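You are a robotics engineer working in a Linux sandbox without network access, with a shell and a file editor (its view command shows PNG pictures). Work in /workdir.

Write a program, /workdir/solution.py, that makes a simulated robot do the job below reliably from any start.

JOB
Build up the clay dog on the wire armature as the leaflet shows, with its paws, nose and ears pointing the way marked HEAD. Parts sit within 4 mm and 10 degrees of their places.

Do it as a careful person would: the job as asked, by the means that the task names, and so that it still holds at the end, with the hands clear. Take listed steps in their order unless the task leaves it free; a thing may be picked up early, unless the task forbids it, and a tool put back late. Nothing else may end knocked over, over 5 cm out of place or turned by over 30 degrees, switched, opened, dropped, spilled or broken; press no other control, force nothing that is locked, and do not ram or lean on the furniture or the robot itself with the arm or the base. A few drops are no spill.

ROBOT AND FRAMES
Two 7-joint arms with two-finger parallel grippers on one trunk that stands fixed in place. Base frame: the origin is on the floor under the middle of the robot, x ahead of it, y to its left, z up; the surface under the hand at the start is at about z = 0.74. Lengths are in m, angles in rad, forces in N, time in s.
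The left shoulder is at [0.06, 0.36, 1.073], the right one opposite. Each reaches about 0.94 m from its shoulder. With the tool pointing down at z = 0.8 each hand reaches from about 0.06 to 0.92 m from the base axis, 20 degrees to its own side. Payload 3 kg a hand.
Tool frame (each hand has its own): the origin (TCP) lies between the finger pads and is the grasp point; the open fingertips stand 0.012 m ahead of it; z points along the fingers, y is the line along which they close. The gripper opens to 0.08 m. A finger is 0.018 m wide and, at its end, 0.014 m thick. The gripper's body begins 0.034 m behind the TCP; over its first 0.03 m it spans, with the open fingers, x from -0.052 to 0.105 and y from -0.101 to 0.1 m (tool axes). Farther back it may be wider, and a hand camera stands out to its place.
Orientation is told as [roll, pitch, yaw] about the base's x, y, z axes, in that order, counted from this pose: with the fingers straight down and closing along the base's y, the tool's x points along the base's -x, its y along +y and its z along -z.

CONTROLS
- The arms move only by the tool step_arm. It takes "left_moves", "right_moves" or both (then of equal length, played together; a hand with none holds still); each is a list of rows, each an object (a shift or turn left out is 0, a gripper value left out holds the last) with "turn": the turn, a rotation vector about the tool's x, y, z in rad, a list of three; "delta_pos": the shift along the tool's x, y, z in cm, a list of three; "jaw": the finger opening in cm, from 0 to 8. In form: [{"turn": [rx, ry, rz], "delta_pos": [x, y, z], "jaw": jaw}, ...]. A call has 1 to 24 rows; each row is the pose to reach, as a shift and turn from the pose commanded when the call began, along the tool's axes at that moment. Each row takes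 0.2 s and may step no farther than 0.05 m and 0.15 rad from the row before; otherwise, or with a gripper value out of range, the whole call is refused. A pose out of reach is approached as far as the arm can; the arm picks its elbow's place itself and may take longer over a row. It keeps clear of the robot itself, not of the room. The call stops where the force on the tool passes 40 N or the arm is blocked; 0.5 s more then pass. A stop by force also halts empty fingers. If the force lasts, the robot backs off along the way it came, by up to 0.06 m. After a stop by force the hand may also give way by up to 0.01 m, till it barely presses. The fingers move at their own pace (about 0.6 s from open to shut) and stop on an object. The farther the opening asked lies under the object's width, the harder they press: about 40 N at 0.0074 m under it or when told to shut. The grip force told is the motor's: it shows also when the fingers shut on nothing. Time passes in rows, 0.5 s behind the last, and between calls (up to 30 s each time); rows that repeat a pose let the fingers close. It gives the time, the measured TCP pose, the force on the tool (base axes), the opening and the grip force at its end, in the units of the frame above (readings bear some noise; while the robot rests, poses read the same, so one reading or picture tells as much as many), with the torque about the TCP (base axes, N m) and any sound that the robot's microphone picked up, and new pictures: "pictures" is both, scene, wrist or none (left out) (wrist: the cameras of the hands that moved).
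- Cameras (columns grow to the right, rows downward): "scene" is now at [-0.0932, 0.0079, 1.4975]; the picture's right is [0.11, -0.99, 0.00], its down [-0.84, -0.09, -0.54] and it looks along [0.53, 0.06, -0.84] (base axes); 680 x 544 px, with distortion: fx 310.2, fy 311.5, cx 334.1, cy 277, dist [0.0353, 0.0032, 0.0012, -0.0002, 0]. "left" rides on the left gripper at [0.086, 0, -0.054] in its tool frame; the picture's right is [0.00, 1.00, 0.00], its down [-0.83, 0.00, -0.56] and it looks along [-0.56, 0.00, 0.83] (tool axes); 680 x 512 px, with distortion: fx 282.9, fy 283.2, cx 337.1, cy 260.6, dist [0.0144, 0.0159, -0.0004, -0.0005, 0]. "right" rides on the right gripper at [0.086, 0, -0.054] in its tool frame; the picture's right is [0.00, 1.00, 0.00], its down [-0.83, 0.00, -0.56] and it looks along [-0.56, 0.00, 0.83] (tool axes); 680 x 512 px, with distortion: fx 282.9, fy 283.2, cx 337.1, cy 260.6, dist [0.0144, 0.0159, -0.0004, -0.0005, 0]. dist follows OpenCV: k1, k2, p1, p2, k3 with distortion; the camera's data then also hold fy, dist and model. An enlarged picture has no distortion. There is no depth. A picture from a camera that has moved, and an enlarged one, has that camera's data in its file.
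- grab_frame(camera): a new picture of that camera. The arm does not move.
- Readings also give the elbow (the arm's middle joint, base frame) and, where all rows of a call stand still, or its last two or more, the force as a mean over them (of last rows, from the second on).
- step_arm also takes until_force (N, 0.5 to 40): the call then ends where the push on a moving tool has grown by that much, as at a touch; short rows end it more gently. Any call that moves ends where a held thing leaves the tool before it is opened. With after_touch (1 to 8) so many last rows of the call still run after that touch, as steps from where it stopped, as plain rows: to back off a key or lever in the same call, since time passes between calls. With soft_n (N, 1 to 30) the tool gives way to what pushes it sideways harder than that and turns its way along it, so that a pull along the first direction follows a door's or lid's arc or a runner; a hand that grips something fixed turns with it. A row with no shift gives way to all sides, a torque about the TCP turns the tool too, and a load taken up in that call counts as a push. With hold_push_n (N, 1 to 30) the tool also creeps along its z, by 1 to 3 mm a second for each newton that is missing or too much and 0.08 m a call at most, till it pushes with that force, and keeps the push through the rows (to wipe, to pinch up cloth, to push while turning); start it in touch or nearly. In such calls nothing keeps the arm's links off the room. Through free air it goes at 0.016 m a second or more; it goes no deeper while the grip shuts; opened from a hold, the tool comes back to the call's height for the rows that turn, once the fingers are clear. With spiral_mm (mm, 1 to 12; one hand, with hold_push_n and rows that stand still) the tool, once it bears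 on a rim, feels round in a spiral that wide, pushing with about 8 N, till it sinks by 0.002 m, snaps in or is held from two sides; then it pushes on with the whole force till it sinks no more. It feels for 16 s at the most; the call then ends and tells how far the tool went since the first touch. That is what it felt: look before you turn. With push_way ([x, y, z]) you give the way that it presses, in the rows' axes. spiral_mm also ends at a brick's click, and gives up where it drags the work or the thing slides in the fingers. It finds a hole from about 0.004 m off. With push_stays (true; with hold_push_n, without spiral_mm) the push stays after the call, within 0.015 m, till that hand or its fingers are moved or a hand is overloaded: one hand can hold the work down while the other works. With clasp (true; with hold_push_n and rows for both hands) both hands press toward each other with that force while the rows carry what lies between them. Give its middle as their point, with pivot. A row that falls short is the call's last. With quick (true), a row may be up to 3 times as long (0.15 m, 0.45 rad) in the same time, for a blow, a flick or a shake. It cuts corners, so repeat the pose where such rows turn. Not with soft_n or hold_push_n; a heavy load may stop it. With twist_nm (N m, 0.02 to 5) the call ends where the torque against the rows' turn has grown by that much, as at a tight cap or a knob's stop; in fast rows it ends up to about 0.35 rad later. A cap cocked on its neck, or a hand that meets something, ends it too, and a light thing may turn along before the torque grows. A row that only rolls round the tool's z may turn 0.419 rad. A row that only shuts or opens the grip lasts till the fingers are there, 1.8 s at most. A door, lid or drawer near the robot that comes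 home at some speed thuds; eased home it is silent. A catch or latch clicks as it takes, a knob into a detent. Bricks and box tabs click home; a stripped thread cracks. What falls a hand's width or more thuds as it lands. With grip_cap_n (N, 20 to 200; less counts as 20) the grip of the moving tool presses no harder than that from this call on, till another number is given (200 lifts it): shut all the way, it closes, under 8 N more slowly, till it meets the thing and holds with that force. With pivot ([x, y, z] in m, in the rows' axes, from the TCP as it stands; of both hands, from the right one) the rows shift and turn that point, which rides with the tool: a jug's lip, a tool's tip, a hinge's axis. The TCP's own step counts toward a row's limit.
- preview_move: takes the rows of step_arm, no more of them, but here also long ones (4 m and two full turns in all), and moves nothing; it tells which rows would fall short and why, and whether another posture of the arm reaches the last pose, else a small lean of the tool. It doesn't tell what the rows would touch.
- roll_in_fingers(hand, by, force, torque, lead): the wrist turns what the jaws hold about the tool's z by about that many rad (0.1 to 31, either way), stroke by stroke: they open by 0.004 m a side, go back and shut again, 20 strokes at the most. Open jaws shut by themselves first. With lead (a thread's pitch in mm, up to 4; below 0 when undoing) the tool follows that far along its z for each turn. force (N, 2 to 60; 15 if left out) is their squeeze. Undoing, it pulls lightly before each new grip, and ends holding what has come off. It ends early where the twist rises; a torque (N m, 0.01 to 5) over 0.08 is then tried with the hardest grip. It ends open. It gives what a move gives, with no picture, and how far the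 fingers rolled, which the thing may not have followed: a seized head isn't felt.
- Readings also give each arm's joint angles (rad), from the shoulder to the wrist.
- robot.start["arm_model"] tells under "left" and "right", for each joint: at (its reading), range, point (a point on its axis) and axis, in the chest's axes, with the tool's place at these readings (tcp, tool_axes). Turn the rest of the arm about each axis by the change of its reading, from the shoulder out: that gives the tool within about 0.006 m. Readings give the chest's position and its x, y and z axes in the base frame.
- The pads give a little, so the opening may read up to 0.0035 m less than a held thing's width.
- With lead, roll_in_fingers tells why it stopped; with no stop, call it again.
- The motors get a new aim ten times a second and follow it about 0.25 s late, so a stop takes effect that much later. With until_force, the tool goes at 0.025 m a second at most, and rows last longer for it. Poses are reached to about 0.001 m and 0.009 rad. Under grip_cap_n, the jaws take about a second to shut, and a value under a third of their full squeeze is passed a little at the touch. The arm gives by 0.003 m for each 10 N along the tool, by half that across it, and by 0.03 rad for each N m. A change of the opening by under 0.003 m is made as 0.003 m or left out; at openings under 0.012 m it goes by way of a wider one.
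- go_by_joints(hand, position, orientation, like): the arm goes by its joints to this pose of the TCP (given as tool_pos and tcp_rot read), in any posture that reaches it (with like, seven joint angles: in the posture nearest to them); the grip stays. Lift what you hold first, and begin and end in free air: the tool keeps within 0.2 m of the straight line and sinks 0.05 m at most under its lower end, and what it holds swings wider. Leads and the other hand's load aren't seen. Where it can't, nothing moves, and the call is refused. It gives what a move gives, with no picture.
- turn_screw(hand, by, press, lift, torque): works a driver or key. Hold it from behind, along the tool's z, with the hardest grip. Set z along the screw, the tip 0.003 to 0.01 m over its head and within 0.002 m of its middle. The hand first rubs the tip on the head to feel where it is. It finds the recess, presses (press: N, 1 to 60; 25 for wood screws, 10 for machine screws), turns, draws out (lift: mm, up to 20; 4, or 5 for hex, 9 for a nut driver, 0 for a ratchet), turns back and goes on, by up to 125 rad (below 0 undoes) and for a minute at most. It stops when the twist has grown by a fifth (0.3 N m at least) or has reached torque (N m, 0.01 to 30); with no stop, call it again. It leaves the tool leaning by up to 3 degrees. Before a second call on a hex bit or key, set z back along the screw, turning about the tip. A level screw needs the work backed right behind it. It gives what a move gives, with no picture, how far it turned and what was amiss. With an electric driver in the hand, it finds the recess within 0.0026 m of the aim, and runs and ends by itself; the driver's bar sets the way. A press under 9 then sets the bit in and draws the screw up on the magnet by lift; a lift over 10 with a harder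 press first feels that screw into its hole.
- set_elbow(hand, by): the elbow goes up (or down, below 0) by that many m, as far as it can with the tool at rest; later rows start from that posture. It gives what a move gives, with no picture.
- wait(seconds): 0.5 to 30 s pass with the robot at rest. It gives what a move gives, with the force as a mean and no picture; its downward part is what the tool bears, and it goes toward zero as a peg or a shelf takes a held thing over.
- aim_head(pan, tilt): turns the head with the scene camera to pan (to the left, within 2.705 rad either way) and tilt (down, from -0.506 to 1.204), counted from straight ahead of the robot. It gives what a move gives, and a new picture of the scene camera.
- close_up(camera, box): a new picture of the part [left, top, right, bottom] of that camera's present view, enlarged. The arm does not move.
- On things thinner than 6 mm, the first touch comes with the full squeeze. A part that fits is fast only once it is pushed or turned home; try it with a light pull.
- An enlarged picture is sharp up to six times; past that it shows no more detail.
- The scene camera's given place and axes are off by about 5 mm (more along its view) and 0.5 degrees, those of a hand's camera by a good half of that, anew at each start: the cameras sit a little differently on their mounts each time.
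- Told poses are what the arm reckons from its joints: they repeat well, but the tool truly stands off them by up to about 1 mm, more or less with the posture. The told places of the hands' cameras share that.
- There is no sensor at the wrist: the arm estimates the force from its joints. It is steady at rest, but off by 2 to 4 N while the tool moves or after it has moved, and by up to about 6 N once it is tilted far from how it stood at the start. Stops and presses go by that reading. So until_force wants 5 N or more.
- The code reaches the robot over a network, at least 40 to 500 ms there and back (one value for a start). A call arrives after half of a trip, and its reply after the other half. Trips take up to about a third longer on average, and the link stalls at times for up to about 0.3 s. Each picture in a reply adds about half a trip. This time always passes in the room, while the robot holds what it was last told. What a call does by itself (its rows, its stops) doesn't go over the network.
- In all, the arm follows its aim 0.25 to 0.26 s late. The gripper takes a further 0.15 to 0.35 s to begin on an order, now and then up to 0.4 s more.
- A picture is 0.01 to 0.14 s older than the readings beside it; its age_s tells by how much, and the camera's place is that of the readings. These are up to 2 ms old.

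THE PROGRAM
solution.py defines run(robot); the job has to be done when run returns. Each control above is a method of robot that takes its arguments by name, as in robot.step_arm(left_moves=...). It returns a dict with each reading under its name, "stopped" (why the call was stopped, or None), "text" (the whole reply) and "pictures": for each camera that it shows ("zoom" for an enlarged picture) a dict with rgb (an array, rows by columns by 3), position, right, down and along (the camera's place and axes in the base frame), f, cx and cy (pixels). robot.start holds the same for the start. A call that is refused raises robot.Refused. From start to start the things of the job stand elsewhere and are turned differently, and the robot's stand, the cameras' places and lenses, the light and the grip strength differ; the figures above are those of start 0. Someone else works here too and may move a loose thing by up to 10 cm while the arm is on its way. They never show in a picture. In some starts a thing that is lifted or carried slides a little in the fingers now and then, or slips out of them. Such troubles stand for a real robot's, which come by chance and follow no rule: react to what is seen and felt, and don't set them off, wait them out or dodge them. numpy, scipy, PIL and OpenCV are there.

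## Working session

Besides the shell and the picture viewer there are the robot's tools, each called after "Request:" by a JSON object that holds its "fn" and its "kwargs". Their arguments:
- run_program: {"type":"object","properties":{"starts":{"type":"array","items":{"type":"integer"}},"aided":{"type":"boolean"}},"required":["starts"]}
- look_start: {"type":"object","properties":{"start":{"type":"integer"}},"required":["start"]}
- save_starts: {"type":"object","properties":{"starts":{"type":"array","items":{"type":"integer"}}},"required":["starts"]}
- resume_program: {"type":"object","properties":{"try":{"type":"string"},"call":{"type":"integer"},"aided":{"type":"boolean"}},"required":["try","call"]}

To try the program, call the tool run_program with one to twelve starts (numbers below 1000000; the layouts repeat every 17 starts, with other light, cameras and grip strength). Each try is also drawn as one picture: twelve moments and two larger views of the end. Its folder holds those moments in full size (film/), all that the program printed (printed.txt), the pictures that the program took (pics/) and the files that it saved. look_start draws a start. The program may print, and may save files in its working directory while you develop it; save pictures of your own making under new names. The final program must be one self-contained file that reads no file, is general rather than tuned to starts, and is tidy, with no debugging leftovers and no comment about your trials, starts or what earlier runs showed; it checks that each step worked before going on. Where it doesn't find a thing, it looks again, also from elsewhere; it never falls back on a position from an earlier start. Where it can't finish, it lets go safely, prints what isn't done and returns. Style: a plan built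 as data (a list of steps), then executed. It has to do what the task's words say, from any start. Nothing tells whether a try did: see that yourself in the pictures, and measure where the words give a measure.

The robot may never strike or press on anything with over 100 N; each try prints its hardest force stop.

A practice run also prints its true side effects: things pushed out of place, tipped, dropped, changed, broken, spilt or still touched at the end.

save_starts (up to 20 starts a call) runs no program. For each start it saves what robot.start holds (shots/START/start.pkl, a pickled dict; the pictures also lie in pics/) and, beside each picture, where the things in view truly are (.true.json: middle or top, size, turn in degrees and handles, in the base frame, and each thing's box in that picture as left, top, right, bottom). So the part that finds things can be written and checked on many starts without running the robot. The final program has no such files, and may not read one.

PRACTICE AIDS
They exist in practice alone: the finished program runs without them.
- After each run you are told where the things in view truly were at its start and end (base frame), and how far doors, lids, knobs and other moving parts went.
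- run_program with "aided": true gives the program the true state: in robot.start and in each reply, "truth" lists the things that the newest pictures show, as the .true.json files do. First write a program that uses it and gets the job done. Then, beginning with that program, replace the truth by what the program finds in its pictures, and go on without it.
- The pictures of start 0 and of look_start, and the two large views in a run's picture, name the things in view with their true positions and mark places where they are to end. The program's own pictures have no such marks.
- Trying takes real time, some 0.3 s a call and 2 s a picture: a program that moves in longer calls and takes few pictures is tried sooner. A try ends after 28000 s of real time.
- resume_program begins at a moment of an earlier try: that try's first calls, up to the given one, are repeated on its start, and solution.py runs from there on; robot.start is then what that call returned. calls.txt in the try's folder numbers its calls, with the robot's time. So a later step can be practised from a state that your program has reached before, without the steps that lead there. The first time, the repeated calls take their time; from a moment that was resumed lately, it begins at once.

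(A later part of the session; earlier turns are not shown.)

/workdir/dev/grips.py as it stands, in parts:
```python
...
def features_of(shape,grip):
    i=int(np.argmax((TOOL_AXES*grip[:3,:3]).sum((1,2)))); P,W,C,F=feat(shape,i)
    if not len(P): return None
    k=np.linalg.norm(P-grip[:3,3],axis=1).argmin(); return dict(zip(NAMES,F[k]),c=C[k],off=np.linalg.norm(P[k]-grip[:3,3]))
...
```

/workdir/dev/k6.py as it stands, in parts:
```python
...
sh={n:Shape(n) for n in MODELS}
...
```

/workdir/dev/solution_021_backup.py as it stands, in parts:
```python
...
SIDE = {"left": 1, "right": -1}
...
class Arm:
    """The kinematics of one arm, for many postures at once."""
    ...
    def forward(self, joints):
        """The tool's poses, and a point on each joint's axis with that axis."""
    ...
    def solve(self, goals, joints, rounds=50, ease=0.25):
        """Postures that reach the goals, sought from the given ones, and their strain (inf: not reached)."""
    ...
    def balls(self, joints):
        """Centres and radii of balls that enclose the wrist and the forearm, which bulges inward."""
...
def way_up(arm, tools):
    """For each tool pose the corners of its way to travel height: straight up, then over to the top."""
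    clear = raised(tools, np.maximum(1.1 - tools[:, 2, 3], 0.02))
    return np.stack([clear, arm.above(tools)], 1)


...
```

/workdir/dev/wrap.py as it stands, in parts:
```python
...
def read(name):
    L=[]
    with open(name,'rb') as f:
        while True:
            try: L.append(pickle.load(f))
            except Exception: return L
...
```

```bash
cd /workdir/dev && cat > k8.py <<'EOF'
from k6 import *
import j2
from scipy.optimize import minimize
rows=[]
for r in E: rows.append((r['name'],r['f'],r['out']!='ok','E',r['out']))
for r in j2.D:
    f=grips.features_of(sh[r['name']],r['grip'])
    if not f or f['off']>.0025: continue
    bad=r['swing'] or r['fell'] or r['miss']
    if 'd' in r:
        rot=r['d'][:3].copy()
        if np.linalg.norm(rot)>150: continue
        if r['name']=='ear': rot[2]=0
        bad=bad or np.linalg.norm(r['d'][3:5])>3.5 or np.linalg.norm(rot)>9
    elif not bad: continue
    rows.append((r['name'],f,bool(bad),'D',''))
pickle.dump(rows,open('rows.pkl','wb'))
y=np.array([r[2] for r in rows]); F={k:np.array([r[1][k] for r in rows]) for k in rows[0][1]}; print(len(y),y.sum())
from scipy.stats import rankdata
def auc(s,m=slice(None)): 
    s,t=s[m],y[m]; return (rankdata(s)[t].mean()-(t.sum()+1)/2)/(~t).sum()
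e=np.array([r[3]=='E' for r in rows])
for k in F: print(k,'auc all %.2f exp %.2f'%(auc(F[k]),auc(F[k],e)))
for k,b in (('twist',[0,.08,.11,.14,.17,.2,.24,1]),('slope',[0,.1,.15,.2,.25,.3,1]),('rim',[0,.0015,.002,.0025,.003,.004,1]),('c',[0,2,3,4,5,6,8,10,14,50])):
    print(k,' '.join('%g:%d/%d'%(lo,y[(F[k]>=lo)&(F[k]<hi)].sum(),((F[k]>=lo)&(F[k]<hi)).sum()) for lo,hi in zip(b,b[1:])))
wedge=np.maximum(F['near'],F['mean']); vol=np.array([sh[r[0]].volume for r in rows])
T=np.array([np.ones(len(y)),(F['slope']/.18)**3,(F['twist']/.125)**3,np.minimum((wedge/.16)**3,22*wedge),12*F['far']**2,2*np.exp(-F['patch']/.004),1.5*F['off_pad']**4,2.5*(1-np.minimum(F['cover'],1))**2,1.2e6*vol*F['lever']]).T
def nll(w): p=np.clip(1-np.exp(-T@w),1e-6,1-1e-6); return -(y*np.log(p)+(~y)*np.log(1-p)).sum()
w=minimize(nll,np.full(9,.01),bounds=[(1e-5,1)]*9).x; print(dict(zip('const slope twist wedge far patch off cover lever'.split(),w.round(3).tolist())),nll(w))
EOF
export OMP_NUM_THREADS=1 OPENBLAS_NUM_THREADS=1; python3 k8.py
```

```text
648
855 67
slope auc all 0.78 exp 0.79
twist auc all 0.72 exp 0.72
near auc all 0.77 exp 0.78
far auc all 0.78 exp 0.71
wide auc all 0.63 exp 0.54
mean auc all 0.71 exp 0.71
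patch auc all 0.37 exp 0.34
off_pad auc all 0.70 exp 0.66
cover auc all 0.40 exp 0.36
lever auc all 0.49 exp 0.46
apart auc all 0.67 exp 0.70
rim auc all 0.22 exp 0.20
width auc all 0.54 exp 0.40
c auc all 0.79 exp 0.83
off auc all 0.41 exp 0.50
twist 0:16/450 0.08:10/161 0.11:6/101 0.14:9/52 0.17:5/36 0.2:15/38 0.24:6/17
slope 0:13/426 0.1:5/185 0.15:10/122 0.2:12/61 0.25:9/31 0.3:18/30
rim 0:17/30 0.0015:16/62 0.002:13/125 0.0025:8/85 0.003:1/158 0.004:12/395
c 0:12/433 2:1/129 3:3/63 4:2/63 5:7/34 6:8/50 8:6/24 10:12/36 14:16/23
{'const': 0.01, 'slope': 0.064, 'twist': 0.02, 'wedge': 0.0, 'far': 0.024, 'patch': 0.0, 'off': 0.0, 'cover': 0.0, 'lever': 0.03} 181.75540144249427
```

```bash
cd /workdir/dev && cat > k9.py <<'EOF'
from k6 import *
for name in ('upper foreleg','thigh'):
  print(name)
  for r in sorted([r for r in E if r['name']==name and 60<r['up']<120 and r['goal'][2,2]>.9],key=lambda r:r['f']['c']):
    f=r['f']; R=r['part'][:3,:3]@r['grip'][:3,:3]; print('  ',r['out'].ljust(5),'side',r['part'][2,:3].round(1).tolist(),'t%.0f r%.0f w%.0f'%(np.degrees(np.arctan2(R[2,0],-R[2,2])),np.degrees(np.arcsin(R[2,1])),f['width']*1e3),'sl%.2f tw%.2f fa%.2f rim%.1f c%.1f'%(f['slope'],f['twist'],f['far'],f['rim']*1e3,f['c']),'%.0f deg'%np.linalg.norm(r['d'][:3]) if 'd' in r else '')
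EOF
export OMP_NUM_THREADS=1 OPENBLAS_NUM_THREADS=1; python3 k9.py; cat > k10.py <<'EOF'
from rp import *
np.set_printoptions(precision=3)
data={h:[] for h in SIDE}
for d in sorted(glob.glob('/workdir/runs/018_*')+glob.glob('/workdir/runs/022_*')):
    L=wrap.read(d+'/rec.pkl'); arms={h:Arm(L[0][2],h) for h in SIDE}; top={}
    for i,(n,kw,r) in enumerate(L):
        if isinstance(r,str): continue
        if n=='go_by_joints': top[kw['hand']]=np.array(r[kw['hand']+'_joint angles'])
        if n=='step_arm' and 'grip_cap_n' in kw:
            h='left' if 'left_moves' in kw else 'right'
            if h in top and r[h+'_tool_pos'][2]<1.1: data[h].append((top.pop(h),np.array(r[h+'_joint angles'])))
for ease in (0,.002,.005,.01,.02):
    err=[]
    for h,D in data.items():
        arm=arms[h]; q,real=map(np.array,zip(*D)); T=arm.forward(real)[0]; clear=way_up(arm,T)[:,0]
        for g in (clear,T): q,s=arm.solve(g,q,24,ease)
        ok=np.isfinite(s); err+=list(np.linalg.norm(arm.balls(q)[0]-arm.balls(real)[0],axis=2)[ok][:,:6].max(1))
    print(ease,len(err),np.percentile(err,[50,90,99,100])*1e3)
EOF
python3 k10.py
```

```text
upper foreleg
   ok    side [0.4, 0.9, 0.1] t-25 r-6 w30 sl0.12 tw0.20 fa0.09 rim3.1 c6.3 6 deg
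   ok    side [0.4, 0.9, 0.1] t40 r6 w30 sl0.13 tw0.21 fa0.09 rim2.6 c6.6 4 deg
   ok    side [-0.5, 0.9, 0.1] t42 r-5 w30 sl0.15 tw0.22 fa0.08 rim2.7 c7.5 1 deg
   ok    side [0.5, -0.9, 0.1] t38 r-7 w31 sl0.06 tw0.23 fa0.14 rim2.5 c7.7 3 deg
   ok    side [-0.5, 0.9, 0.1] t-26 r12 w31 sl0.27 tw0.14 fa0.18 rim1.9 c8.1 1 deg
   ok    side [0.4, 0.9, 0.1] t40 r8 w31 sl0.22 tw0.20 fa0.15 rim2.0 c8.2 0 deg
   ok    side [0.4, 0.9, 0.1] t39 r8 w31 sl0.22 tw0.20 fa0.15 rim2.0 c8.2 2 deg
   moved side [0.3, 0.9, 0.1] t-26 r-6 w32 sl0.21 tw0.21 fa0.12 rim2.7 c8.7 13 deg
   moved side [-0.4, 0.9, 0.1] t-26 r0 w30 sl0.16 tw0.23 fa0.09 rim2.8 c9.1 9 deg
   ok    side [-0.5, 0.9, 0.1] t-26 r5 w30 sl0.16 tw0.23 fa0.09 rim2.8 c9.1 3 deg
   ok    side [0.5, -0.8, 0.1] t-24 r1 w23 sl0.25 tw0.20 fa0.15 rim2.3 c9.2 1 deg
   ok    side [-0.5, 0.9, 0.1] t-26 r6 w30 sl0.11 tw0.24 fa0.12 rim2.1 c9.2 1 deg
   ok    side [-0.5, 0.9, 0.1] t-26 r5 w30 sl0.11 tw0.24 fa0.12 rim2.1 c9.2 2 deg
   ok    side [0.5, -0.9, 0.1] t-23 r7 w30 sl0.06 tw0.23 fa0.23 rim1.5 c9.3 2 deg
   ok    side [-0.5, 0.9, 0.1] t-27 r7 w30 sl0.23 tw0.22 fa0.10 rim1.9 c9.7 1 deg
   moved side [0.5, -0.8, 0.1] t54 r6 w25 sl0.27 tw0.20 fa0.22 rim1.5 c10.8 19 deg
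   ok    side [-0.5, -0.9, 0.1] t40 r5 w30 sl0.20 tw0.25 fa0.08 rim2.3 c10.9 3 deg
   moved side [0.5, -0.9, 0.1] t-38 r5 w24 sl0.33 tw0.11 fa0.18 rim1.6 c10.9 36 deg
   ok    side [0.4, 0.9, 0.1] t40 r-1 w30 sl0.11 tw0.27 fa0.04 rim3.6 c12.0 2 deg
   ok    side [-0.5, -0.9, 0.1] t40 r-8 w26 sl0.26 tw0.24 fa0.12 rim2.0 c12.3 5 deg
   ok    side [0.4, 0.9, 0.1] t-25 r2 w29 sl0.20 tw0.26 fa0.16 rim2.4 c12.4 1 deg
   fell  side [-0.5, -0.9, 0.1] t-21 r14 w24 sl0.37 tw0.10 fa0.22 rim1.2 c12.6 24 deg
   ok    side [-0.5, -0.9, 0.1] t40 r-1 w28 sl0.29 tw0.23 fa0.16 rim1.9 c12.9 4 deg
   miss  side [-0.5, -0.9, 0.1] t-25 r2 w27 sl0.29 tw0.21 fa0.28 rim1.4 c13.3 
   ok    side [0.3, 0.9, 0.1] t-25 r3 w25 sl0.33 tw0.19 fa0.20 rim1.3 c13.9 3 deg
   ok    side [0.5, -0.9, 0.1] t-22 r-1 w25 sl0.34 tw0.16 fa0.23 rim1.0 c14.0 3 deg
   moved side [-0.5, -0.9, 0.1] t40 r-2 w28 sl0.20 tw0.29 fa0.09 rim1.9 c15.6 41 deg
   moved side [0.4, 0.9, 0.1] t-25 r8 w27 sl0.35 tw0.22 fa0.21 rim1.3 c17.5 11 deg
   moved side [-0.5, -0.9, 0.1] t55 r-9 w25 sl0.41 tw0.15 fa0.20 rim1.2 c18.3 17 deg
   ok    side [-0.5, -0.9, 0.1] t55 r5 w28 sl0.42 tw0.14 fa0.32 rim1.1 c19.8 5 deg
thigh
   ok    side [-0.2, 1.0, 0.1] t34 r-8 w39 sl0.14 tw0.05 fa0.05 rim4.2 c2.3 2 deg
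   ok    side [-0.2, 1.0, 0.1] t50 r-8 w39 sl0.16 tw0.08 fa0.10 rim3.1 c3.1 1 deg
   ok    side [-0.3, -0.9, 0.2] t-14 r-15 w39 sl0.11 tw0.07 fa0.26 rim1.9 c3.4 1 deg
   ok    side [-0.2, 1.0, 0.1] t37 r-4 w40 sl0.20 tw0.15 fa0.02 rim2.8 c5.1 1 deg
   ok    side [-0.2, 1.0, 0.1] t-22 r5 w40 sl0.20 tw0.13 fa0.12 rim2.4 c5.8 3 deg
   ok    side [-0.3, -0.9, 0.2] t-18 r-1 w38 sl0.11 tw0.22 fa0.02 rim3.7 c6.7 1 deg
   miss  side [0.4, -0.9, 0.1] t43 r-9 w38 sl0.19 tw0.19 fa0.22 rim1.6 c7.4 
   fell  side [-0.3, -0.9, 0.2] t-19 r-3 w39 sl0.17 tw0.21 fa0.19 rim1.0 c8.5 8 deg
   fell  side [-0.3, -0.9, 0.2] t-19 r-3 w40 sl0.17 tw0.25 fa0.14 rim1.3 c11.3 
   ok    side [0.4, -0.9, 0.1] t-26 r9 w37 sl0.33 tw0.19 fa0.20 rim1.2 c13.7 1 deg
   fell  side [0.4, 0.9, 0.1] t56 r-13 w28 sl0.45 tw0.15 fa0.24 rim1.2 c23.0 
0 879 [ 1.912  6.205 13.151 77.92 ]
0.002 879 [ 1.87   5.788 12.857 78.372]
0.005 880 [ 1.8    5.654 12.73  79.029]
0.01 882 [ 1.801  5.64  17.97  80.069]
0.02 883 [ 2.01   6.201 24.992 81.955]
```

```bash
cd /workdir; ls; ls src dev; wc -l src/*.py solution.py; diff <(cat solution.py) dev/clean_021.py && echo same; for f in src/*.py; do diff -q $f src_021/$(basename $f); done
```

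```text
dev
dev.txt
pics
runs
shots
solution.py
src
src_015
src_018
src_021
src_022base
start0
v
dev:
__pycache__
b1.py
b2.py
b3.py
ba.py
ba2.py
build.py
c1.py
clean.py
clean_021.py
d1.py
d2.py
d3.py
d4.py
d5.py
d6.py
d7.py
d8.py
d9.py
dog.py
e1.py
e2.py
ed.py
final.py
fit2.py
fit3.py
fitmodel.py
g1.py
g2.py
g3.py
g4.py
grips.py
grips0.pkl
grips1.pkl
h1.py
h2.py
h3.py
h4.py
h5.py
i1.py
i2.py
i3.py
j1.py
j1_0.txt
j1_1.txt
j2.py
j3.py
j4.py
j4_0.txt
j4_1.txt
k1.py
k10.py
k2.py
k3.py
k4.py
k5.py
k6.py
k7.py
k8.py
k9.py
lib.py
lint.py
m1.py
m2.py
mod
mon.sh
n1.py
off.py
p1.py
p2.py
p3.py
p4.py
p5.py
p6.py
p7.py
phys.py
r1.py
rec.py
rows.pkl
rp.py
scan.py
ses
shape.py
solution_021_backup.py
split.py
t1.py
t10.py
t11.py
t12.py
t13.py
t14.py
t15.py
t2.py
t3.py
t4.py
t5.py
t6.py
t7.py
t8.py
t9.py
v1.py
v10.py
v11.py
v2.py
v3.py
v4.py
v5.py
v6.py
v7.py
v7.sh
v8.py
v9.py
vis.py
w1.py
w2.py
w3.py
w4.py
wrap.py

src:
a_head.py
c_shape.py
d_picture.py
e_armature.py
e_fit.py
f_scene.py
k_plan.py
m_robot.py
p_build.py
z_dev.py
   272 src/a_head.py
   119 src/c_shape.py
    99 src/d_picture.py
   107 src/e_armature.py
   153 src/e_fit.py
   200 src/f_scene.py
   246 src/k_plan.py
   171 src/m_robot.py
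   389 src/p_build.py
     4 src/z_dev.py
  1894 solution.py
  3654 total
same
Files src/k_plan.py and src_021/k_plan.py differ
```

```bash
cd /workdir; cat src/k_plan.py
```

```text
# ------------------------------------------------------------------------------------ choosing grips

Move = namedtuple("Move", "cost grip width opening start goal hand joints", defaults=[None, None])


def hand_skin(boxes, spacing):
    """Rows of: a point on the hand, the normal there, and the way that it moves as the fingers open."""
    rows = []
    for low, high, finger in boxes:
        lines = [np.linspace(start, end, int((end - start) / spacing) + 2) for start, end in zip(low, high)]
        for axis in range(3):
            for side, level in ((-1, low[axis]), (1, high[axis])):
                face = grid(*lines[:axis], [level], *lines[axis + 1:]).reshape(-1, 3)
                rows.append(np.c_[face, np.tile([*side * np.eye(3)[axis], 0, finger / 2, 0], (len(face), 1))])
    return np.vstack(rows)


FINGER_SKIN, BODY_SKIN = hand_skin(HAND[:4], 0.004), hand_skin(HAND[4:], 0.009)
TWIST = 0.15
ROUGH_SKIN = np.vstack([FINGER_SKIN[::5], BODY_SKIN[::11]])
TOOL_AXES = np.concatenate([
    (turn_z(np.radians(np.arange(0, 360, step)))[:, None] @ turn([np.radians(roll), 0, 0])
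     @ turn(np.outer(np.radians(np.arange(0, 360, 15)), [0, 1, 0])) @ POINTING_DOWN).reshape(-1, 3, 3)
    for roll, step in [(0, 7.5)] + [(side * roll, 15) for roll in range(15, 90, 15) for side in (-1, 1)]])


@lru_cache(maxsize=4000)
def contacts(shape, index):
    """The best grips on a part with these tool axes: tool poses in its frame, widths and costs.

    A grip is good if the part gets no narrower between the pads when it slides or twists."""
    axes = TOOL_AXES[index]
    (x, y, z), normals = ((shape.skin - shape.centre) @ axes).T, shape.normals @ axes
    across, along = np.arange(x.min() - 0.006, x.max() + 0.006, 0.003), z.min() + np.arange(-0.012, 0.035, 0.003)
    pad_middles, means, overhang, cover = grid(across, along + 0.002), [], [], 0
    for side in (1, -1):
        on = side * normals[:, 1] > -0.1
        in_line, ahead = np.abs(x[on] - across[:, None]) < 0.009, z[on, None] - along
        weights = in_line * np.exp(side * y[on] / 0.0005)
        twisted = np.exp(side * TWIST * circle(6) @ [x, z] / 0.0005)
        values = np.vstack([np.ones(len(x)), side * y, x, z, x ** 2 + z ** 2, *normals.T[::2], twisted])[:, on]
        on_pad = (np.abs(ahead - 0.002) < 0.01).astype(float)
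        sums = np.stack([weights @ (value[:, None] * on_pad) for value in values], 2)
        cover = cover + in_line * np.abs(normals[on, 1]) @ on_pad / 250
        means.append(sums[..., 1:] / (sums[..., :1] + 1e-90))
        overhang.append(0.0005 * np.log((weights @ (ahead < -0.008) + 1e-90) / (sums[..., 0] + 1e-90)))
    means = np.array(means)
    depth, spot = means[..., 0], means[..., 1:3]
    width = (depth.sum(0) + 0.001).clip(0.001)
    slope = np.linalg.norm(means[..., 4:6], axis=-1).max(0)
    twist = (TWIST / 2 - 0.0005 * np.log(means[..., 6:] + 1e-90).sum(0).min(-1) / width / TWIST).clip(0, 1)
    near, far = ((width - cv2.erode(width, disc(cells))) / (0.006 * cells) for cells in (1, 2))
    wedge = np.maximum(near, np.linalg.norm(means[..., 4:6].mean(0), axis=-1))
    patch = np.sqrt(np.abs(means[..., 3] - (spot ** 2).sum(-1))).mean(0)
    off_pad = np.abs(spot.mean(0) - pad_middles).max(-1) / 0.0095
    lever = np.linalg.norm(spot.mean(0), axis=-1)
    cost = (slope / 0.18) ** 3 + (twist / 0.125) ** 3 + np.minimum((wedge / 0.16) ** 3, 22 * wedge) + 12 * far ** 2
    cost += 2 * np.exp(-patch / 0.004) + 1.5 * off_pad ** 4 + 2.5 * (1 - np.minimum(cover, 1)) ** 2
    cost += 1.2e6 * shape.volume * lever + 150 * (width - 0.058).clip(0)
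    usable = (slope < 0.5) & (twist < 0.3) & (off_pad < 0.9) & (width > 0.008) & (width < 0.072)
    usable &= np.max(overhang, 0) < 0.002
    points = np.dstack([pad_middles[..., 0], (depth[0] - depth[1]) / 2, pad_middles[..., 1] - 0.002])[usable]
    return points @ axes.T + shape.centre, width[usable], cost[usable]


def alike(first, second):
    """Whether two grips put the fingers and the hand in much the same place."""
    return all(np.linalg.norm(apply(first, skin[:, :3]) - apply(second, skin[:, :3]), axis=1).max() < most
               for skin, most in ((FINGER_SKIN, 0.0045), (BODY_SKIN, 0.015)))


class Place:
    """A pose of a part among other things, to which the hand comes straight down.

    Where the hand cannot come low enough, the part may be let go up to "drop" above that pose. At a seat,
    the wire or peg enters when the part is still "entry" above it. Tool poses like the shunned ones,
    with which an attempt has failed, are avoided."""

    MARGINS = {0.0045: 0, 0.003: 0.7, 0.0015: 2.2}

    def __init__(self, shape, frame, relief, shunned=(), drop=0.0, entry=0.0):
        self.shape, self.frame, self.relief, self.drop, self.entry = shape, frame, relief, drop, entry
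        self.shunned = [tool[:3, :3] for tool in shunned
                        if np.linalg.norm(tool[:3, 3] - apply(frame, shape.centre)) < shape.radius + 0.02]

    @cached_property
    def own(self):
        return Relief.level(0).plus(apply(self.frame, self.shape.skin))

    def awkwardness(self, axes):
        """The cost of the hand's lean here, for tool axes in the part's frame. Atop the dog it may lie level."""
        axes = self.frame[:3, :3] @ axes
        _, roll, upright = axes[:, 2].T
        cost = 2.5 * (1 + upright) + 12 * roll ** 2
        for other in self.shunned:
            cost += 4 * ((axes * other).sum((1, 2)) > 2.85)
        flattest = 0.05 if self.entry and self.frame[2, 3] > 0.98 else -0.47
        return np.where((upright < flattest) & (np.abs(roll) < 0.43), cost, np.inf)

    def covered(self):
        """Whether something lies on the part."""
        skin = apply(self.frame, self.shape.skin)
        return (self.relief.at(skin) > np.maximum(skin[:, 2] + 0.004, MAT_TOP + 0.01)).mean() > 0.05

    def lift(self, relief, skin, axes, points, openings):
        """How much higher the hand would have to be for its skin to clear the relief by 2 mm."""
        rotation = self.frame[:3, :3] @ axes
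        skin = skin[skin[:, 3:6] @ rotation[2] < -0.01]
        spots = apply(self.frame, points)[:, None] + skin[:, :3] @ rotation.T
        spots += openings[:, None, None] * (skin[:, 6:] @ rotation.T)
        return ((relief.at(spots) - spots[..., 2]).max(1) + 0.002).clip(0)

    def judge(self, axes, points, widths, drop):
        """For grips with the same tool axes: their cost here, the opening needed and the drop."""
        result = np.tile([np.inf, 0, 0], (len(points), 1))
        needed = np.maximum(self.lift(self.relief.widened(0.0015), FINGER_SKIN, axes, points, widths),
                            self.lift(self.relief.widened(0.006), BODY_SKIN, axes, points, widths))
        live = (needed <= drop) & (self.lift(self.own.widened(0.003), BODY_SKIN, axes, points, widths) == 0)
        for margin, penalty in self.MARGINS.items():
            for extra in (0.003, 0.011):
                chosen = np.flatnonzero(live & (result[:, 0] > penalty + 250 * needed))
                openings = np.minimum(widths[chosen] + 2 * margin + extra, FULL_OPEN)
                fingers = (FINGER_SKIN, axes, points[chosen], openings)
                drops = np.maximum(needed[chosen], self.lift(self.relief.widened(margin), *fingers))
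                costs = penalty + 250 * drops
                better = (drops <= drop) & (costs < result[chosen, 0])
                better &= self.lift(self.own.widened(margin), *fingers) == 0
                result[chosen[better]] = np.c_[costs, openings, drops][better]
        return result.T

    def postures(self, arm, grips):
        """For each grip the posture at travel height from which the arm comes down, and the cost."""
        tools = self.frame @ grips
        clear, top = np.swapaxes(way_up(arm, tools), 0, 1)
        joints, strain = arm.best(tools)
        visited = []
        for goals, ease in ((clear, 0.1), (top, 0.1), (clear, 0.02), (tools, 0.02)):
            visited.append(joints)
            joints, there = arm.solve(goals, joints, 24, ease)
            smooth = (np.abs(joints - visited[-1]).max(1) < 1.5) & ~arm.cramped(joints)
            strain = np.where(smooth, np.maximum(strain, there), np.inf)
        strain[self.relief.touches(*arm.balls(joints))] = np.inf
        return visited[2], np.where(strain < 4.5, 0.5 * strain, np.inf)


class Anywhere(Place):
    """A way of lying on a bare table, at a spot that is still to be chosen."""

    BARE = Relief.level(TABLE)

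    def __init__(self, shape, rotation, drop):
        super().__init__(shape, shape.resting(rotation, np.r_[AREA.mean(0), TABLE]), self.BARE, drop=drop)

    def postures(self, arm, grips):
        return np.zeros((len(grips), 7)), np.zeros(len(grips))


def find_move(arms, start, goal, limit):
    """The cheapest move of a part from one place to the other; None if none costs less than the limit."""
    leans = start.awkwardness(TOOL_AXES) + goal.awkwardness(TOOL_AXES)
    best = None
    for batch in np.array_split(np.argsort(leans), len(leans) // 120):
        moves = []
        for index in batch[leans[batch] + 2 < limit]:
            axes, (points, widths, costs) = TOOL_AXES[index], contacts(start.shape, index)
            costs = costs + leans[index]
            least = costs.copy()
            for place, drop in ((goal, goal.drop), (start, 0)):
                drops = place.lift(place.relief.widened(0.0015), ROUGH_SKIN, axes, points, widths)
                least += np.where(drops <= drop, 250 * drops, np.inf)
            kept = np.argsort(least)[:min(20, (least + 1 < limit).sum())]
            if len(kept):
                points, widths = points[kept], widths[kept]
                here, openings, _ = start.judge(axes, points, widths, 0)
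                costs = costs[kept] + here + goal.judge(axes, points, widths, goal.drop)[0]
                pick = costs.argmin()
                if costs[pick] + 0.5 < limit:
                    moves.append(Move(costs[pick], pose(axes, points[pick]), widths[pick], openings[pick], start, goal))
        for hand, arm in arms.items() if moves else ():
            grips = np.array([move.grip for move in moves])
            joints, costs = start.postures(arm, grips)
            costs += goal.postures(arm, grips)[1] + [move.cost for move in moves]
            pick = costs.argmin()
            if costs[pick] < limit:
                limit, best = costs[pick], moves[pick]._replace(cost=costs[pick], hand=hand, joints=joints[pick])
    return best


def cheapest_move(arms, starts, goals, limit):
    best = None
    for start, goal in product(starts, goals):
        best = find_move(arms, start, goal, best.cost if best else limit) or best
    return best


def best_spot(arms, first, onward, goals, spots, limit):
    """Where and which way round to set a part down, for a move like the first one and one to a goal."""
    start, rest, shape = first.start, first.goal.frame[:3, :3], first.start.shape
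    best, least = None, np.inf
    for index, spot in enumerate(sorted(spots, key=lambda spot: SIDE[first.hand] * spot[1] < -0.2)):
        for angle in heading(start.frame @ pose(rest.T)) + (np.array([0, 2, 1, 3]) + index / 2) * np.pi / 2:
            stage = Place(shape, shape.resting(turn_z(angle) @ rest, spot), start.relief, drop=first.goal.drop)
            move = find_move(arms, start, stage, min(limit, first.cost + least))
            excess = move.cost - first.cost if move else np.inf
            if move and goals:
                second = cheapest_move(arms, [stage], goals, min(limit, onward.cost + least - excess))
                excess += second.cost - onward.cost if second else np.inf
            if excess < least:
                best, least = move, excess
            if least < 1.5 + 0.5 * index:
                return best
    return best


def find_staging(arms, start, goals, spots, limit, depth=1, rests=None, detours=()):
    """A move that sets a part down on a free spot, such that one of the goals can be reached after it
    is set down at most "depth" times. Without goals any way of lying will do.

    A way of lying costs extra if it is wobbly, or if earlier detours have led to it more than once."""
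    shape, trials = start.shape, {}
    for rest, firmness in rests or shape.rests:
        repeats = sum(place.shape is shape and place.frame[2, :3] @ rest[2] > 0.98 for place in detours)
        trials[Anywhere(shape, rest, min(0.02 * firmness, 0.012))] = max(1 / firmness - 4, 0) + 8 * max(repeats - 1, 0)
    firsts = {trial: find_move(arms, start, trial, limit - extra) for trial, extra in trials.items()}
    for remaining in range(depth, 0, -1):
        onward = {trial: cheapest_move(arms, [trial], goals, limit) for trial, extra in trials.items()
                  if firsts[trial] or remaining > 1 and not extra}
        ways = {trial: firsts[trial].cost + trials[trial] + (move.cost if move else 0)
                for trial, move in onward.items() if firsts[trial] and (move or not goals)}
        for trial in sorted(ways, key=ways.get)[:3]:
            move = best_spot(arms, firsts[trial], onward[trial], goals, spots, limit)
            if move:
                return move
        goals = [trial for trial, move in onward.items() if move]
        trials = {trial: extra for trial, extra in trials.items() if trial not in goals}
        if not goals:
            break
    return None


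def find_tipping(arms, start, spots, limit, detours):
    """A move that lays a part on a side next to the one on which it lies, to settle as it will."""
    sides = righting(circle(12) @ start.frame[:2, :3])
    return find_staging(arms, start, [], spots, limit, rests=[(side, 0.25) for side in sides], detours=detours)
```

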